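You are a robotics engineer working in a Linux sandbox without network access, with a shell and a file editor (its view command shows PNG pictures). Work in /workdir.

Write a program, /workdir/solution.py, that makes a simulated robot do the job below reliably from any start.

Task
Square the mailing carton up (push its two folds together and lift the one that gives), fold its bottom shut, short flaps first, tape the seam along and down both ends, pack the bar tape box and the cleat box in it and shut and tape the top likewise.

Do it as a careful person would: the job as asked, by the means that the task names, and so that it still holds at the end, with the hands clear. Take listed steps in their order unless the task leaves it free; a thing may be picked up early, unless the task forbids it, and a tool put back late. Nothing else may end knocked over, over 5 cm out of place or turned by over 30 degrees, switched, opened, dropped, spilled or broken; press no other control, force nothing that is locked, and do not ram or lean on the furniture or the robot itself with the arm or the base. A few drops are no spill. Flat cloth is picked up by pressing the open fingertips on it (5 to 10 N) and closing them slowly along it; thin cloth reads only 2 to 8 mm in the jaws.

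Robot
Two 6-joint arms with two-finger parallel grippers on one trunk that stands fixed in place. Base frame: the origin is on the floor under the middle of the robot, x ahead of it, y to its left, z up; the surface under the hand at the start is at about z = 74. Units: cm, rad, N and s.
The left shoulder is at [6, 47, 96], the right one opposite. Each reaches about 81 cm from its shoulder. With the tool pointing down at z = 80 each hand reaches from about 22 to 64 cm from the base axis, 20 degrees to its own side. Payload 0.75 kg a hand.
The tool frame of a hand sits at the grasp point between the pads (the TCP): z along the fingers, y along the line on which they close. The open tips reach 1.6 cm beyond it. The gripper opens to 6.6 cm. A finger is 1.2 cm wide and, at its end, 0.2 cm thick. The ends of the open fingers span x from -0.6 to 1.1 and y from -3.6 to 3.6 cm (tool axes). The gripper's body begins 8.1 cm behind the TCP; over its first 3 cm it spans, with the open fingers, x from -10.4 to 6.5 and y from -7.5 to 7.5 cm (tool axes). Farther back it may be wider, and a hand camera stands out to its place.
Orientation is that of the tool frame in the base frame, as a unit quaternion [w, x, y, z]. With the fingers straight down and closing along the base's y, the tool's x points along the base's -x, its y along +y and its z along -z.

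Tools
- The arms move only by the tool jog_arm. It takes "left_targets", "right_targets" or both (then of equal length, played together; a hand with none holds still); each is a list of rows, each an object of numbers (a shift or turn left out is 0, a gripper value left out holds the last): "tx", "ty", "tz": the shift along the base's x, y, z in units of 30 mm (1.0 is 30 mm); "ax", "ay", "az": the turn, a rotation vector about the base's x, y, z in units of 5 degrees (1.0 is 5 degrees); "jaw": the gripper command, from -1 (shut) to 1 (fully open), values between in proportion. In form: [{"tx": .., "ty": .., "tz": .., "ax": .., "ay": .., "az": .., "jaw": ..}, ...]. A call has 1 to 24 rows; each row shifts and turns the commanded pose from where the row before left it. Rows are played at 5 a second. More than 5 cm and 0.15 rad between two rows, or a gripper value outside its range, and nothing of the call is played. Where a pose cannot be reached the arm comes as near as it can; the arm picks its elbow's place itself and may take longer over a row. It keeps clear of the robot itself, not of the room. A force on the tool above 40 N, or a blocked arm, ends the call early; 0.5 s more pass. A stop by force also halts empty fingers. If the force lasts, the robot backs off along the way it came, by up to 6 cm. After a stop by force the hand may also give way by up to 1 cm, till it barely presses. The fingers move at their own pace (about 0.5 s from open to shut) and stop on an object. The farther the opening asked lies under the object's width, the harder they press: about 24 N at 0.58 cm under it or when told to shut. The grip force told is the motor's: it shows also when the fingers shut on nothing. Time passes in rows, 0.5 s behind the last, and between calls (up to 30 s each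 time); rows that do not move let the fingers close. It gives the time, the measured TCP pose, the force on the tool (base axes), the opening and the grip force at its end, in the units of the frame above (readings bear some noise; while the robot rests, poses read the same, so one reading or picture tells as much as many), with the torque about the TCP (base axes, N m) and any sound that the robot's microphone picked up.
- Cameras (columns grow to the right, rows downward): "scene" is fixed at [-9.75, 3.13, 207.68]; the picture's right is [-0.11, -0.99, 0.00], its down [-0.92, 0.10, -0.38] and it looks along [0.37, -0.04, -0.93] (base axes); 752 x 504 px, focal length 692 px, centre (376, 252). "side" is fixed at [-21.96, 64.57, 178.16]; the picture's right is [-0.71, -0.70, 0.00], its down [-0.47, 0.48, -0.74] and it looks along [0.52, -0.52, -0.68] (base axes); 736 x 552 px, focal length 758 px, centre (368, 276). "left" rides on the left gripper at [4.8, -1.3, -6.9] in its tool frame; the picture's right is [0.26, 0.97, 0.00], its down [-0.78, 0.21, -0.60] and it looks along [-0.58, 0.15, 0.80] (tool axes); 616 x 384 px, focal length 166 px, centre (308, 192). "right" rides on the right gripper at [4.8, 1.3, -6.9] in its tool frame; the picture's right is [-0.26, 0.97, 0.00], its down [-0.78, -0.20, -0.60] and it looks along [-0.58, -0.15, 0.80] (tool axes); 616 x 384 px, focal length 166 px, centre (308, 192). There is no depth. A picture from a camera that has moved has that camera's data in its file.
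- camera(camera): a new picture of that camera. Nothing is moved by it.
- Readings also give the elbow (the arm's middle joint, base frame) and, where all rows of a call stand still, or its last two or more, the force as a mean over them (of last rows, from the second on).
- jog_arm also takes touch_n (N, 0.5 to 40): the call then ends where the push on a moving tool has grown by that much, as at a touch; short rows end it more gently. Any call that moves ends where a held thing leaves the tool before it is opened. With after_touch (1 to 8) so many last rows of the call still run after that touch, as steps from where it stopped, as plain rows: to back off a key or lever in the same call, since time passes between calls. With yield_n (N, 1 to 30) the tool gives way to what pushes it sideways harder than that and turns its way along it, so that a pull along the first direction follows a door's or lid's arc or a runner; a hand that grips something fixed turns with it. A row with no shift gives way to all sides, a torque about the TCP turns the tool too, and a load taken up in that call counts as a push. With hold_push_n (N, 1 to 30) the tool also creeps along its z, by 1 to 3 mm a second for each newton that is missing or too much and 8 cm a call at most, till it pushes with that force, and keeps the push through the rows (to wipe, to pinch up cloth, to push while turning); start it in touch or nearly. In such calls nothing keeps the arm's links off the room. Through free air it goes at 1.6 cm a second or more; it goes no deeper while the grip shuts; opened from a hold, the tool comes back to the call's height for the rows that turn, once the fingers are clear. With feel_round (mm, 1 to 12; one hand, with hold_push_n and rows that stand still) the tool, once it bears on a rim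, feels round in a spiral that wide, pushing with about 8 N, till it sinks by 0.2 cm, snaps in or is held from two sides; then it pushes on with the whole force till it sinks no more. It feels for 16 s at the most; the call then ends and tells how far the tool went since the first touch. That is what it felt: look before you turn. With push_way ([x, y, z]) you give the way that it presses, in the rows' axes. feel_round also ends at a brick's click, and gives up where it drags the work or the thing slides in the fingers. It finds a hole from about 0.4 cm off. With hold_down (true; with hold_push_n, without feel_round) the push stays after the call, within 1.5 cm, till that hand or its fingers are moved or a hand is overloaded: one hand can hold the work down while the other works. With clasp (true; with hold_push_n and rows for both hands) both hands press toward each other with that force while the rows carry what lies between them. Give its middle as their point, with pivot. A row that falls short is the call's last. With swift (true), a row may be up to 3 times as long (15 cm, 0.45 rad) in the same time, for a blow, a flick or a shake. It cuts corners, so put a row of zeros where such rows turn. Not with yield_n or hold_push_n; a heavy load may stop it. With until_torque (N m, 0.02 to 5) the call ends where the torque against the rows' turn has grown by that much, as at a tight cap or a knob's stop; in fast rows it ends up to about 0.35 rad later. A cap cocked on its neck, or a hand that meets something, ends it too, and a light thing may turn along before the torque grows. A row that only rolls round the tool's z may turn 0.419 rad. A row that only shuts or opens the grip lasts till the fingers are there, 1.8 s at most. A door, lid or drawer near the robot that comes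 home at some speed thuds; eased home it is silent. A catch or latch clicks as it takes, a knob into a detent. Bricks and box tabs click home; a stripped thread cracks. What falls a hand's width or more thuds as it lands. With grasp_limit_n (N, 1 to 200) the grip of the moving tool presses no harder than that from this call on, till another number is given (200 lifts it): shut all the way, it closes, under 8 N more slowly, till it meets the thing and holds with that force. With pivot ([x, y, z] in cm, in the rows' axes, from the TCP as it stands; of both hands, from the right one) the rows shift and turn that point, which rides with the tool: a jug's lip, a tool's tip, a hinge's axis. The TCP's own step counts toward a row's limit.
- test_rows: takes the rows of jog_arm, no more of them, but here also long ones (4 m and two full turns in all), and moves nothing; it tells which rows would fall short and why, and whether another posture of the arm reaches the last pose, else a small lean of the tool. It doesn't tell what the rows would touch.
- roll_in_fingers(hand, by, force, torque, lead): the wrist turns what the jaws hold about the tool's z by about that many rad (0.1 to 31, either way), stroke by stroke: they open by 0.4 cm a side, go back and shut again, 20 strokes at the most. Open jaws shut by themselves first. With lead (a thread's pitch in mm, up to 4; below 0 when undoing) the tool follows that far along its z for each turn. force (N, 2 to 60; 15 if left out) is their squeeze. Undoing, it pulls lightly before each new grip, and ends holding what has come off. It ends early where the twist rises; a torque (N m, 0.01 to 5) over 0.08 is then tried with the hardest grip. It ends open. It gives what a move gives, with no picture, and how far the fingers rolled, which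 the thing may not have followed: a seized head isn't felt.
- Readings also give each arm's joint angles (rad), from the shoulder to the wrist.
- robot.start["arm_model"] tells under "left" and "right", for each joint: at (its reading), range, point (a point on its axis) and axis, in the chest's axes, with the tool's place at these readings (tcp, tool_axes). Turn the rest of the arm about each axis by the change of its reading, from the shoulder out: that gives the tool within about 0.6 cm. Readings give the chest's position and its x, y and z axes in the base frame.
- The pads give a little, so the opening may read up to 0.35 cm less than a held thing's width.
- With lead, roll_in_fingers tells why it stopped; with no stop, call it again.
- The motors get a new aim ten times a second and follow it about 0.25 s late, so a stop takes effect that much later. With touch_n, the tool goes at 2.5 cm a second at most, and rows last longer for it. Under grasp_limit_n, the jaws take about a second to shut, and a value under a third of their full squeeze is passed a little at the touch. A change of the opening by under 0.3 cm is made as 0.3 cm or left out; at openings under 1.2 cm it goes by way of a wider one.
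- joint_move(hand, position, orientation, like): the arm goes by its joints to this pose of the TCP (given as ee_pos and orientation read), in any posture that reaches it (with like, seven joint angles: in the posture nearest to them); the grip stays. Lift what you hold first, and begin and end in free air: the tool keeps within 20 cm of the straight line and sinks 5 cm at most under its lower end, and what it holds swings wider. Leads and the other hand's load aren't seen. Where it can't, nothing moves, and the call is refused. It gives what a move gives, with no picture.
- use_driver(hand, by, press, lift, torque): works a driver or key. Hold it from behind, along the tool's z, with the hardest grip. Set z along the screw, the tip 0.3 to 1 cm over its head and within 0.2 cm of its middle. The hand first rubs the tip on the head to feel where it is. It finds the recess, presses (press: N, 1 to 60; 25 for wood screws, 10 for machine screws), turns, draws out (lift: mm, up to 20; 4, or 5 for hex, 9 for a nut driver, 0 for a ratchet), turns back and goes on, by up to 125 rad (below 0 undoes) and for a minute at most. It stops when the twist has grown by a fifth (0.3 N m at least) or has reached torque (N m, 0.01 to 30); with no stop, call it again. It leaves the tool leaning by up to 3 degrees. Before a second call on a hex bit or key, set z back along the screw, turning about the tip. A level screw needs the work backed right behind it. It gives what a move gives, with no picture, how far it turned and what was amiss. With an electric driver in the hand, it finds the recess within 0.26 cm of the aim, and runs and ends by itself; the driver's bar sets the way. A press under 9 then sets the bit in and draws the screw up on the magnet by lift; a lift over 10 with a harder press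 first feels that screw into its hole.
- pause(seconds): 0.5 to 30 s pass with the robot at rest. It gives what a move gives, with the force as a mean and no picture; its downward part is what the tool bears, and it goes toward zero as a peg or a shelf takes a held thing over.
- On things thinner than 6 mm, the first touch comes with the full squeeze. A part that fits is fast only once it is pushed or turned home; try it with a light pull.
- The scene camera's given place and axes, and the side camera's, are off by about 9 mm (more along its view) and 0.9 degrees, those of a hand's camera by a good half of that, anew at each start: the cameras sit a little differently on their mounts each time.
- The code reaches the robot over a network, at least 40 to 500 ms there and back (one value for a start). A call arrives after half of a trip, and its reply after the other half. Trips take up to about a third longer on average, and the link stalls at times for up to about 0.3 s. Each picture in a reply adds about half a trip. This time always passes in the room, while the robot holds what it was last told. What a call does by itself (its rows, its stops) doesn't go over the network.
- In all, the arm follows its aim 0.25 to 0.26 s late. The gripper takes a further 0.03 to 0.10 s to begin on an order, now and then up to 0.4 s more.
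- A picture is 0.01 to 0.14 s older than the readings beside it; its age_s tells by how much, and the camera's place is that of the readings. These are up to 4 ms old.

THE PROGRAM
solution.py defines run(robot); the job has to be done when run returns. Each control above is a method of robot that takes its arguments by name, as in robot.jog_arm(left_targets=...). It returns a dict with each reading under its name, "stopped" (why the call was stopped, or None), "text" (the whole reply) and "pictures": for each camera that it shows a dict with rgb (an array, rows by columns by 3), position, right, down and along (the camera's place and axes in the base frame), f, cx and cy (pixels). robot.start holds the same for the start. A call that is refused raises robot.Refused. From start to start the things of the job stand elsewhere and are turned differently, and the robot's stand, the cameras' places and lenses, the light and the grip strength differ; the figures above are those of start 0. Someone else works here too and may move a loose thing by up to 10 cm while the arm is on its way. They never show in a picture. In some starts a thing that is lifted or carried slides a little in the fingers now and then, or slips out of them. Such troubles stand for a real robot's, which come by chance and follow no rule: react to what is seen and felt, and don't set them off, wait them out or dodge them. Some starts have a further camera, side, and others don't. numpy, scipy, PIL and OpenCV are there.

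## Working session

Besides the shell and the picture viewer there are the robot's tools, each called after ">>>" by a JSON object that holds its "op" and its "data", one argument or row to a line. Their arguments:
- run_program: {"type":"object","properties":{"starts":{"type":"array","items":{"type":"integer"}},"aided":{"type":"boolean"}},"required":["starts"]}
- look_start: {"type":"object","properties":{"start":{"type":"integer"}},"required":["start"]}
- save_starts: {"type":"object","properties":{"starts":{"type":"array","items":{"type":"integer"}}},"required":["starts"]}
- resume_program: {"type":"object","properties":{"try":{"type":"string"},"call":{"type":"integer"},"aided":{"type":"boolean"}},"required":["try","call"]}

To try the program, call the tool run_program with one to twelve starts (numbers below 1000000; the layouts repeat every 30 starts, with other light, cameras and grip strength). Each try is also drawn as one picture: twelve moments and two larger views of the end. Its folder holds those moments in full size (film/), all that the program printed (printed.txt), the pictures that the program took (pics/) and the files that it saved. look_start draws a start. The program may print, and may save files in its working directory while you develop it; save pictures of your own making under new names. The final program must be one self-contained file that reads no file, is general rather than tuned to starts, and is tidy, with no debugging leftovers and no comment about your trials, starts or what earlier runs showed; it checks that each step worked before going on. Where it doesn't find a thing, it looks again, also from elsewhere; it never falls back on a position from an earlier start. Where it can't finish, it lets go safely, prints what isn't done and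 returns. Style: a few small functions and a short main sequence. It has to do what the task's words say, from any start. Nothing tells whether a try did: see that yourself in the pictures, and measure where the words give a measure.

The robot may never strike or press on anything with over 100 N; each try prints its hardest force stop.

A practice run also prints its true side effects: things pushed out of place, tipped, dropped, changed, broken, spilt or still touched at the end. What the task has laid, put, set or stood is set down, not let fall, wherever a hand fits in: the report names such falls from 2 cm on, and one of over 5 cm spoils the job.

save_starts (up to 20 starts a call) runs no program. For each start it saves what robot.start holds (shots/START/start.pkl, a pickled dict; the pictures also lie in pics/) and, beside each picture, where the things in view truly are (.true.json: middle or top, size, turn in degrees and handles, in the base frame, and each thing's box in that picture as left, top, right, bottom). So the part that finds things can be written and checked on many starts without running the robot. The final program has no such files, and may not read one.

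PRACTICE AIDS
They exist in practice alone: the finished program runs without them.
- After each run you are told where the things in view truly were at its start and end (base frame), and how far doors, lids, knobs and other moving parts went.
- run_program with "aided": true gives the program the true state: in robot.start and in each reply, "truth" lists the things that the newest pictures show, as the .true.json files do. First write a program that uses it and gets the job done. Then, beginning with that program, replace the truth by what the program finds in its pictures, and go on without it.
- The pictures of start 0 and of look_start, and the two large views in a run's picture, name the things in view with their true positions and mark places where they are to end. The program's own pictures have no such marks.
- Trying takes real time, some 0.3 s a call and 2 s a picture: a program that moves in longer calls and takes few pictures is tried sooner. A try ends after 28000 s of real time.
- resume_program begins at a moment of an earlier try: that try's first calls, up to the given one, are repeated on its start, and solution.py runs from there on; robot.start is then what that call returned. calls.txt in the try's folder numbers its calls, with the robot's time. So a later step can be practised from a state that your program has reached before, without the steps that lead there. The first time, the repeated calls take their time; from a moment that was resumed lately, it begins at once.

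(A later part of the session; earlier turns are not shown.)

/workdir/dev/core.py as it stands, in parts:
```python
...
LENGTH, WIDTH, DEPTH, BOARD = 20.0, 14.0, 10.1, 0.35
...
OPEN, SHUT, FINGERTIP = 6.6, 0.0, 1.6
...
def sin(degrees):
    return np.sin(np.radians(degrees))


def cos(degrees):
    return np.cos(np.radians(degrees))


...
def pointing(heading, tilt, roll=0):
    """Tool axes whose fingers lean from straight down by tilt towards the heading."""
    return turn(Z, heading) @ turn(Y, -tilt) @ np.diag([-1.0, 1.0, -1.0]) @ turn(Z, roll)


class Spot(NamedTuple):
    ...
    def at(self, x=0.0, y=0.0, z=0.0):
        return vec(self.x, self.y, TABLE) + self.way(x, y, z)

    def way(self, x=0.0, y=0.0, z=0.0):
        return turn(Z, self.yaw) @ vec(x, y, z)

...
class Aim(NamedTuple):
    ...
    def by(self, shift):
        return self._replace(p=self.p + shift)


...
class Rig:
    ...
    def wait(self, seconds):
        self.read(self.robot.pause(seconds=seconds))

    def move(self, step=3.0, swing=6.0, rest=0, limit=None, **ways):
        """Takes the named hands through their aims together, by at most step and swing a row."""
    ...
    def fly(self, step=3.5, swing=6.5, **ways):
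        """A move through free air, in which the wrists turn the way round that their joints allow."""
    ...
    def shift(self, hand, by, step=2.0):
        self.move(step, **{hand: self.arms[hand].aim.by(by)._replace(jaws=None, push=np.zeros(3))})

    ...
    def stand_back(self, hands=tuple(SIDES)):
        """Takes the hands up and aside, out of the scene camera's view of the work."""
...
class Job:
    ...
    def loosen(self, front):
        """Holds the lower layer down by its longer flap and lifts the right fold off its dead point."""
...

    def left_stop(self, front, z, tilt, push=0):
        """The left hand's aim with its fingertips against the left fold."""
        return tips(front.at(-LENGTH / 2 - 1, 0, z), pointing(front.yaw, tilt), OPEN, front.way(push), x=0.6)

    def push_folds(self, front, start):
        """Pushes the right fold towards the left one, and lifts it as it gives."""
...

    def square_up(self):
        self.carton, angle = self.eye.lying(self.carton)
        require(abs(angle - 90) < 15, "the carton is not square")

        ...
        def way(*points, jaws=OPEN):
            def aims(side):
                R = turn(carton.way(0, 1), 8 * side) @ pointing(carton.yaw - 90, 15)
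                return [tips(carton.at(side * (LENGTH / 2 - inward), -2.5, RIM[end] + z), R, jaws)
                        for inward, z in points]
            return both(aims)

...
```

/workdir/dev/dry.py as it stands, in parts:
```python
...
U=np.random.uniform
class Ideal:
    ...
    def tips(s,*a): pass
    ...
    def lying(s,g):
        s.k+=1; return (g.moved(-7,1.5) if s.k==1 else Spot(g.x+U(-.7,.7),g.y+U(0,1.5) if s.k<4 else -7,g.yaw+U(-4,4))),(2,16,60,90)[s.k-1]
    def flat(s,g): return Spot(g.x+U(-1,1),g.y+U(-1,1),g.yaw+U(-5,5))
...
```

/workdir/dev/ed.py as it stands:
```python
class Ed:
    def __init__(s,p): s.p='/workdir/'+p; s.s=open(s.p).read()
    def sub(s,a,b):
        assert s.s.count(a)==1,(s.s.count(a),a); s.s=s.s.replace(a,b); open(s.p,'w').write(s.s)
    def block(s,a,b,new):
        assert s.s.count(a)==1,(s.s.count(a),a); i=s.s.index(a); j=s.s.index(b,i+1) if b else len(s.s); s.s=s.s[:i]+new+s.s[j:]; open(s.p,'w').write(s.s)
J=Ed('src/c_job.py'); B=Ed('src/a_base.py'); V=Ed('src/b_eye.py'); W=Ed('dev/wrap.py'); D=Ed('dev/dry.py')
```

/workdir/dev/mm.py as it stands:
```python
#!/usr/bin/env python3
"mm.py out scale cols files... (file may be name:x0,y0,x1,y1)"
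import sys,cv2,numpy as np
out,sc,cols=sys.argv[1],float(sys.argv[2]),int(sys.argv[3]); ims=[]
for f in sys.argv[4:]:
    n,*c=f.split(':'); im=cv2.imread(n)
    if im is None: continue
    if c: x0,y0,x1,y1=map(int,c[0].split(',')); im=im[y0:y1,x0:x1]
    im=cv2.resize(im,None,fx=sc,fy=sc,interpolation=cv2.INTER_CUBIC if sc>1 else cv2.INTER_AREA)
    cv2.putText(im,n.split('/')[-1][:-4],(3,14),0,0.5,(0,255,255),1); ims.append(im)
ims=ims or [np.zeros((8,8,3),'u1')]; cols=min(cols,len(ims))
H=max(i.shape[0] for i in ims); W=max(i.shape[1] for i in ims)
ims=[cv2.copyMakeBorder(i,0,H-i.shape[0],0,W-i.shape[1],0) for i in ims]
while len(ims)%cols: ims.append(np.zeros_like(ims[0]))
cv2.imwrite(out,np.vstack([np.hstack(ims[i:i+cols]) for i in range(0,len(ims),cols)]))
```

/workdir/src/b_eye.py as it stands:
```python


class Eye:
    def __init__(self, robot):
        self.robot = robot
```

```bash
cd /workdir && d=$(dev/last); cut -c1-120 $d/log.txt | head -18; python3 dev/mm.py m.png 1.2 4 $(ls $d/w*.png | head -4 | sed 's/$/:200,100,520,420/')
```

```text
== bend 86 t 143.9 real 0
  see 87 lying ((46.6, -2.7, -97.0), 64.1) box [46.6, -2.7, 74.2] yaw -97 tilt 0 wall 64.1 b:1,1,0,-1 t:0,-0,1,0
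#89 overbend:500 L [48.3  9.8 76.5] d[ 0.1 -0.   0.3] F[-10.   8.   7.] T[0.03 0.01 0.13] w6.55
      box [46.6, -2.7, 74.2] yaw -97 tilt 0 wall 64.1 b:1,1,0,-1 t:0,-0,1,0
#91 overbend:500 L [48.5  3.5 76.5] d[1.2 0.7 0.3] F[-9. 11.  7.] T[-0.02 -0.11  0.04] w6.59
      box [46.6, -2.7, 74.2] yaw -97 tilt 0 wall 58.7 b:1,1,0,-1 t:0,-0,1,0
#93 overbend:501 R [ 41.9 -20.8  88.7] d[0.1 0.  0.1] F[1. 1. 3.] T[-0.04  0.05 -0.09] w3.28
      box [46.6, -2.7, 74.2] yaw -97 tilt 0 wall 58.5 b:1,1,0,-1 t:0,-0,1,0
#95 overbend:501 R [ 41.3 -19.9  88.2] d[-0.6  0.9 -0.4] F[ 0. -2.  5.] T[-0.13 -0.02 -0.1 ] w3.28
      box [46.6, -2.7, 74.2] yaw -97 tilt 0 wall 56.8 b:1,1,0,-1 t:0,-0,1,0
#97 overbend:502 L [47.3  2.6 77.8] d[-0.  -0.3 -0.1] F[ 1. -2.  3.] T[ 0.12 -0.05  0.07] w6.59 R [ 41.9 -15.2  88.9] d[
      box [46.6, -2.7, 74.2] yaw -97 tilt 0 wall 55.1 b:1,1,0,-1 t:0,-0,1,0
#99 overbend:504 L [49.3 14.7 84.6] d[ 0.5 -0.1 -0.2] F[10. -4. -6.] T[-0.03  0.06  0.15] w6.59
      box [46.6, -2.7, 74.2] yaw -97 tilt 0 wall 55.1 b:1,1,0,-1 t:0,-0,1,0
#101 overbend:505 R [ 42.4 -12.7  88.6] d[-0.5  0.1 -1.2] F[-8. -8. -1.] T[ 0.08 -0.02  0.11] w3.28
      box [46.6, -2.7, 74.2] yaw -97 tilt 0 wall 55.1 b:1,1,0,-1 t:0,-0,1,0
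#103 overbend:505 R [ 43.1 -10.3  87.9] d[-0.1 -0.3 -1.2] F[-7. -9. -0.] T[ 0.12 -0.06  0.06] w3.28
      box [46.6, -2.7, 74.2] yaw -97 tilt 0 wall 55.1 b:1,1,0,-1 t:0,-0,1,0
```

View /workdir/m.png

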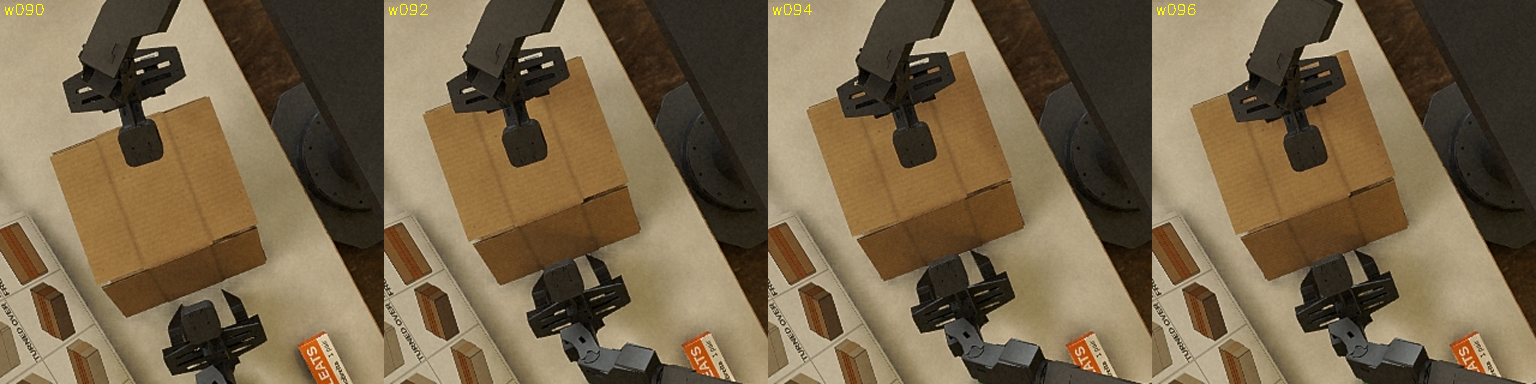

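```bash
cd /workdir && PYTHONPATH=dev python3 - <<'E'
from ed import *
J.block('    def left_stop(self','    def square_up(self):','''    def push_folds(self, front, start, squeeze):
        """Pushes the folds together and lifts the right one, on past square, as the corners spring back."""
        rig = self.rig

        def stop(z, tilt=42, push=0):
            return tips(front.at(-LENGTH / 2 - 1, 0, z), pointing(front.yaw, tilt), OPEN, front.way(push), x=0.6)

        def finger(x, z, push=0):
            return tips(front.at(LENGTH / 2 + x, 0, z), pointing(front.yaw + 180, 12), OPEN, front.way(-push), x=-0.6)

        def fold(angle, push=0, out=0.0):
            return finger(WIDTH * cos(angle) - 0.5 + out, max(1.5, WIDTH * sin(angle) - 3), push)

        rig.fly(left=stop(4), right=fold(start, out=3.5).by(5 * Z))
        rig.move(1.0, left=stop(0), right=fold(start, out=3.5))
        rig.move(0.8, right=[fold(start)] + [fold(angle, 5) for angle in np.linspace(start, max(start, 55), 4)])
        rig.move(0.8, left=[stop(1.3, 54, 3), stop(2.2, 62, 3), stop(2.6, 65, 3)],
                 right=[finger(4, 10.3, 4), finger(2, 11, 4), finger(0.3, 11.3, 4)])
        rig.move(0.6, right=[finger(-2.7, 10.9, 4), finger(-4, 10, 4), finger(-4.9 - squeeze, 8.6, 4)])
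        rig.wait(3)
        rig.move(1.0, right=[finger(-2, 10), finger(3, 11), finger(7, 12), finger(7, 18)])
        rig.shift("left", front.way(-5, 0, 4))

    def bend(self):
        front, angle = self.eye.lying(self.carton)
        if angle < 5:
            self.loosen(front)
        elif angle < 80:
            self.push_folds(front, angle, 0.8)
        self.rig.stand_back()
        self.carton = front

''')
D.sub("(2,16,60,90)","(2,12,85,90)")
D.sub("g.y+U(0,1.5) if s.k<4 else -7","g.y+U(0,1.5)")
E
python3 dev/dry.py 0 2 5 13 20 2>&1 | cut -c1-170; dev/prep from=086:push to=stand watch=push_folds split=push_folds
```

```text
0 warn ('pack_box:722', 'left') [44.33 -2.59 99.64] [ 1.03  0.94  0.34 -0.36  1.59  0.92] 0.9 0.1
0 warn ('pack_box:723', 'left') [ 44.79   0.06 102.13] [ 1.    0.96  0.2  -0.36  1.71  0.86] 0.0 0.0
0 warn ('tape:670', 'left') [37.4  -8.09 79.15] [ 1.03  0.82  1.42  0.54  0.15 -0.6 ] 0.0 0.0
0 warn ('finish_tape:683', 'left') [37.61 -8.14 81.98] [ 1.03  0.76  1.44  0.5   0.17 -0.56] 0.0 0.1
0 dry done 222 calls 2403 rows
2 warn ('tape:670', 'left') [37.13 -6.93 79.53] [ 1.02  0.78  1.49  0.79  0.12 -0.85] 0.0 0.0
2 warn ('finish_tape:683', 'left') [37.42 -6.83 83.86] [ 1.01  0.69  1.51  0.61  0.16 -0.67] 0.0 0.1
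2 dry done 223 calls 2398 rows
5 dry done 216 calls 2296 rows
13 dry done 223 calls 2437 rows
20 dry done 222 calls 2421 rows
resume 086_start5 call 76
```

>>> {"op": "resume_program", "data": {
  "try": "086_start5",
  "call": 76,
  "aided": true
}}

```text
start 5: the program ran to its end; ended at 192 s after 72 calls; force stops 0; side effects: none; picture: runs/088_start5/film.png
truly, at the start (base frame, cm): mailing carton middle [48.1, -11.1, 74.2], turned -92.0 degrees; bar tape box middle [52.0, 12.0, 76.5], turned -90.0 degrees; mailing carton inside top [43.6, -11.0, 81.3], turned -92.0 degrees; cleat box middle [43.2, 13.7, 75.5], turned -81.0 degrees; mailing carton left bottom flap middle [40.0, -7.8, 74.8], turned to 0.0 degrees (shut 90.0, open 0.0); mailing carton front bottom flap middle [39.5, -10.8, 74.2], turned to 0.0 degrees (shut 90.0, open 0.0); mailing carton back bottom flap middle [38.9, -24.8, 75.1], turned to 0.0 degrees (shut 90.0, open 0.0); mailing carton left wall middle [48.2, -8.1, 74.8], turned to 2.0 degrees (shut 90.0, open 0.0); mailing carton back wall middle [47.5, -25.1, 75.1], turned to 178.0 degrees (shut 90.0, open 0.0); mailing carton left top flap middle [56.5, -8.5, 74.8], turned to 0.0 degrees (shut 90.0, open 0.0); mailing carton front top flap middle [56.7, -11.5, 74.2], turned to 0.0 degrees (shut 90.0, open 0.0); mailing carton back top flap middle [56.1, -25.5, 75.1], turned to 0.0 degrees (shut 90.0, open 0.0)
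truly, at the end (base frame, cm): bar tape box middle [51.9, 27.3, 76.5], turned -92.0 degrees; mailing carton inside top [43.4, -1.3, 81.4], turned -96.0 degrees; cleat box middle [35.4, 27.1, 75.5], turned -91.0 degrees; mailing carton right bottom flap middle [38.1, -16.2, 78.9], turned to 1.3 degrees (shut 90.0, open 0.0); red tape gun middle [44.8, -57.0, 76.9], turned 21.0 degrees; mailing carton back bottom flap middle [38.2, -11.4, 83.8], turned to -0.9 degrees (shut 90.0, open 0.0); mailing carton back wall middle [46.8, -12.2, 83.8], turned to 138.8 degrees (shut 90.0, open 0.0); mailing carton right top flap middle [54.5, -17.9, 78.9], turned to 0.5 degrees (shut 90.0, open 0.0); mailing carton back top flap middle [55.4, -13.1, 83.8], turned to 0.0 degrees (shut 90.0, open 0.0); mailing carton left bottom flap middle [40.1, 3.8, 79.1], turned to 1.5 degrees (shut 90.0, open 0.0)
truly, parts that move: mailing carton left bottom flap turns from 90 (shut) to 0 (open) degrees: 0 at the start, 0 to 10.6 on the way, 1.5 at the end; mailing carton front bottom flap turns from 90 (shut) to 0 (open) degrees: 0 at the start, -1.7 to 0.1 on the way, -0.1 at the end; mailing carton back bottom flap turns from 90 (shut) to 0 (open) degrees: 0 at the start, -3.2 to 0 on the way, -0.9 at the end; mailing carton left wall turns from 90 (shut) to 0 (open) degrees: 2 at the start, 2 to 93 on the way, 41.2 at the end; mailing carton back wall turns from 90 (shut) to 0 (open) degrees: 178 at the start, 87.1 to 178 on the way, 138.8 at the end; mailing carton left top flap turns from 90 (shut) to 0 (open) degrees: 0 at the start, 0 to 0 on the way, 0 at the end; mailing carton front top flap turns from 90 (shut) to 0 (open) degrees: 0 at the start, 0 to 0.7 on the way, 0.6 at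 the end; mailing carton back top flap turns from 90 (shut) to 0 (open) degrees: 0 at the start, 0 to 0 on the way, 0 at the end
```

```bash
cd /workdir && d=$(dev/last); cut -c1-190 $d/log.txt | sed 's/ T\[[^]]*\]//g; s/ b:.*//; s/ w6[.0-9]*//g' | sed ':a;N;$!ba;s/\n      / /g'
```

```text
== push 76 t 115.5 real 0
  see 77 lying ((45.7, -2.0, -95.0), 12.3) box [45.7, -2.0, 74.2] yaw -95 tilt 0 wall 12.3
#79 push_folds:482 L [47.   9.6 76.4] d[ 0.2 -0.   0.8] F[-12.   9.  12.] R [ 43.5 -29.5  77. ] d[0.2 0.  0.1] F[2. 0. 3.] box [45.7, -2.0, 74.2] yaw -95 tilt 0 wall 12.3
#81 push_folds:483 R [ 43.7 -26.2  76.8] d[ 0.1 -0.2 -0.1] F[-6. -5.  2.] box [45.7, -2.0, 74.2] yaw -95 tilt 0 wall 12.0
#83 push_folds:483 R [ 43.5 -25.9  76.8] d[-0.1  0.1 -0.1] F[-8. -9.  3.] box [45.7, -2.0, 74.2] yaw -95 tilt 0 wall 12.1
#85 push_folds:483 R [ 43.8 -25.3  78.4] d[ 0.1 -0.4 -0.3] F[-2. -9. -3.] box [45.7, -2.0, 74.2] yaw -95 tilt 0 wall 18.5
#87 push_folds:483 R [ 44.4 -23.8  81.4] d[ 0.5 -0.9 -0.2] F[ -3. -12.   0.] box [45.7, -2.0, 74.2] yaw -95 tilt 0 wall 31.9
#89 push_folds:483 R [ 44.9 -21.5  84.2] d[ 0.8 -1.1  0.3] F[ -5. -15.   6.] box [45.7, -2.0, 74.2] yaw -95 tilt 0 wall 46.3
#91 push_folds:484 L [46.8  9.9 77.8] d[-0.  -0.2 -0.1] F[3. 1. 2.] R [ 44.8 -12.8  86.5] d[ 0.1  0.4 -0.3] F[-8. -8.  2.] box [45.7, -2.0, 74.2] yaw -95 tilt 0 wall 93.0
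#93 push_folds:486 R [ 45.4 -10.3  86.2] d[ 0.4 -0.1 -0.1] F[-10. -13.   4.] box [45.7, -2.0, 74.2] yaw -95 tilt 0 wall 67.7
#95 push_folds:486 R [46.2 -9.9 85.3] d[ 1.1 -1.  -0.1] F[ -8. -16.   6.] box [45.7, -2.0, 74.2] yaw -95 tilt 0 wall 71.5
#97 push_folds:486 R [47.1 -9.4 83.8] d[ 1.9 -2.2 -0.3] F[-11. -24.   7.] box [45.7, -2.0, 74.2] yaw -95 tilt 0 wall 77.4
#100 push_folds:488 R [ 45.4 -11.2  84.7] d[ 0.4 -0.3 -0.7] F[ 9.  8. -1.] box [45.7, -2.0, 74.2] yaw -95 tilt 0 wall 73.6
#102 push_folds:488 R [ 44.8 -16.   85.8] d[ 0.3 -0.1 -0.7] F[ 9.  6. -3.] box [45.7, -2.0, 74.2] yaw -95 tilt 0 wall 58.2
#104 push_folds:488 R [ 44.4 -19.9  87. ] d[ 0.3 -0.1 -0.4] F[ 9.  6. -2.] box [45.7, -2.0, 74.2] yaw -95 tilt 0 wall 56.4
#106 push_folds:488 R [ 44.6 -20.   92.8] d[ 0.4 -0.2 -0.6] F[ 0.  0. -5.] box [45.7, -2.0, 74.2] yaw -95 tilt 0 wall 39.0
#108 push_folds:489 L [47.4 15.2 81.4] d[ 0.2  0.1 -0.4] F[ 8. -3. -6.] box [45.7, -2.0, 74.2] yaw -95 tilt 0 wall 39.0
== bend 111 t 154.8 real 75
  see 112 lying ((45.7, -2.0, -95.0), 39.0) box [45.7, -2.0, 74.2] yaw -95 tilt 0 wall 39.0
#114 push_folds:482 L [47.1  9.5 76.4] d[ 0.3 -0.1  0.8] F[-9.  7. 11.] R [ 43.5 -26.7  81.5] d[-0.  -0.   0.3] F[2. 1. 3.] box [45.7, -2.0, 74.2] yaw -95 tilt 0 wall 38.1
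#116 push_folds:483 R [ 44.  -23.8  81.2] d[ 0.2 -0.6 -0. ] F[-8. -7.  3.] box [45.7, -2.0, 74.2] yaw -95 tilt 0 wall 38.3
#118 push_folds:483 R [ 44.  -23.7  81.3] d[ 0.2 -0.5  0.1] F[ -6. -10.   5.] box [45.7, -2.0, 74.2] yaw -95 tilt 0 wall 38.7
#120 push_folds:483 R [ 44.3 -22.3  82.7] d[0.3 0.  0.5] F[-3. -7.  0.] box [45.7, -2.0, 74.2] yaw -95 tilt 0 wall 47.2
#122 push_folds:483 R [ 44.  -20.7  83.6] d[-0.   0.7  0.5] F[-4. -5. -1.] box [45.7, -2.0, 74.2] yaw -95 tilt 0 wall 56.9
#124 push_folds:483 R [ 43.9 -19.3  84.5] d[-0.2  1.   0.6] F[-7. -6.  0.] box [45.7, -2.0, 74.2] yaw -95 tilt 0 wall 63.8
#126 push_folds:484 L [46.7  9.8 77.9] d[-0.1 -0.3  0.1] F[2. 1. 2.] R [ 44.5 -12.6  86.7] d[-0.2  0.5 -0.1] F[ -9. -10.   1.] box [45.7, -2.0, 74.2] yaw -95 tilt 0 wall 92.6
#128 push_folds:486 R [ 45.2 -10.1  86.4] d[0.2 0.1 0.1] F[ -9. -12.   3.] box [45.7, -2.0, 74.2] yaw -95 tilt 0 wall 67.4
#130 push_folds:486 R [45.8 -9.8 85.6] d[ 0.7 -0.9  0.2] F[-11. -17.   6.] box [45.7, -2.0, 74.2] yaw -95 tilt 0 wall 70.6
#132 push_folds:486 R [46.8 -9.2 84. ] d[ 1.6 -2.  -0. ] F[-11. -24.   8.] box [45.7, -2.0, 74.2] yaw -95 tilt 0 wall 76.7
#135 push_folds:488 R [ 45.3 -11.1  84.9] d[ 0.3 -0.2 -0.6] F[10.  7. -2.] box [45.7, -2.0, 74.2] yaw -95 tilt 0 wall 73.1
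#137 push_folds:488 R [ 44.6 -15.9  85.9] d[ 0.1 -0.1 -0.5] F[ 9.  6. -2.] box [45.7, -2.0, 74.2] yaw -95 tilt 0 wall 59.9
#139 push_folds:488 R [ 44.2 -19.8  87.2] d[ 0.1  0.  -0.3] F[ 8.  6. -2.] box [45.7, -2.0, 74.2] yaw -95 tilt 0 wall 56.1
#141 push_folds:488 R [ 44.3 -19.9  93.1] d[ 0.2 -0.  -0.4] F[ 0. -0. -4.] box [45.7, -2.0, 74.2] yaw -95 tilt 0 wall 41.2
#143 push_folds:489 L [47.5 15.2 81.5] d[ 0.3  0.1 -0.3] F[ 8. -3. -6.] box [45.7, -2.0, 74.2] yaw -95 tilt 0 wall 41.2
== square 146 t 192.3 real 140
  see 147 lying ((45.7, -2.0, -95.0), 41.2) box [45.7, -2.0, 74.2] yaw -95 tilt 0 wall 41.2
TROUBLE square the carton is not square [('square_up', 502), ('require', 38)]
box [45.7, -2.0, 74.2] yaw -95 tilt 0 wall 41.2
end 148 real 141
```

```bash
cd /workdir && ls runs | tail -5 && ls runs/088_start5 | head -80
```

```text
085_start20
085_start5
086_start5
087_start5
088_start5
077_lying.pk
077_lying.png
112_lying.pk
112_lying.png
147_lying.pk
147_lying.png
calls.txt
ck_bend.n
ck_bend.pkl
ck_push.n
ck_push.pkl
ck_square.n
ck_square.pkl
film
film.png
log.txt
moves.txt
pics
printed.txt
solution.py
trouble.pk
trouble.png
w080.pk
w080.png
w082.pk
w082.png
w084.pk
w084.png
w086.pk
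w086.png
w088.pk
w088.png
w090.pk
w090.png
w092.pk
w092.png
w094.pk
w094.png
w096.pk
w096.png
w098.pk
w098.png
w101.pk
w101.png
w103.pk
w103.png
w105.pk
w105.png
w107.pk
w107.png
w109.pk
w109.png
w115.pk
w115.png
w117.pk
w117.png
w119.pk
w119.png
w121.pk
w121.png
w123.pk
w123.png
w125.pk
w125.png
w127.pk
w127.png
w129.pk
w129.png
w131.pk
w131.png
w133.pk
w133.png
w136.pk
w136.png
w138.pk
w138.png
w140.pk
w140.png
w142.pk
w142.png
```

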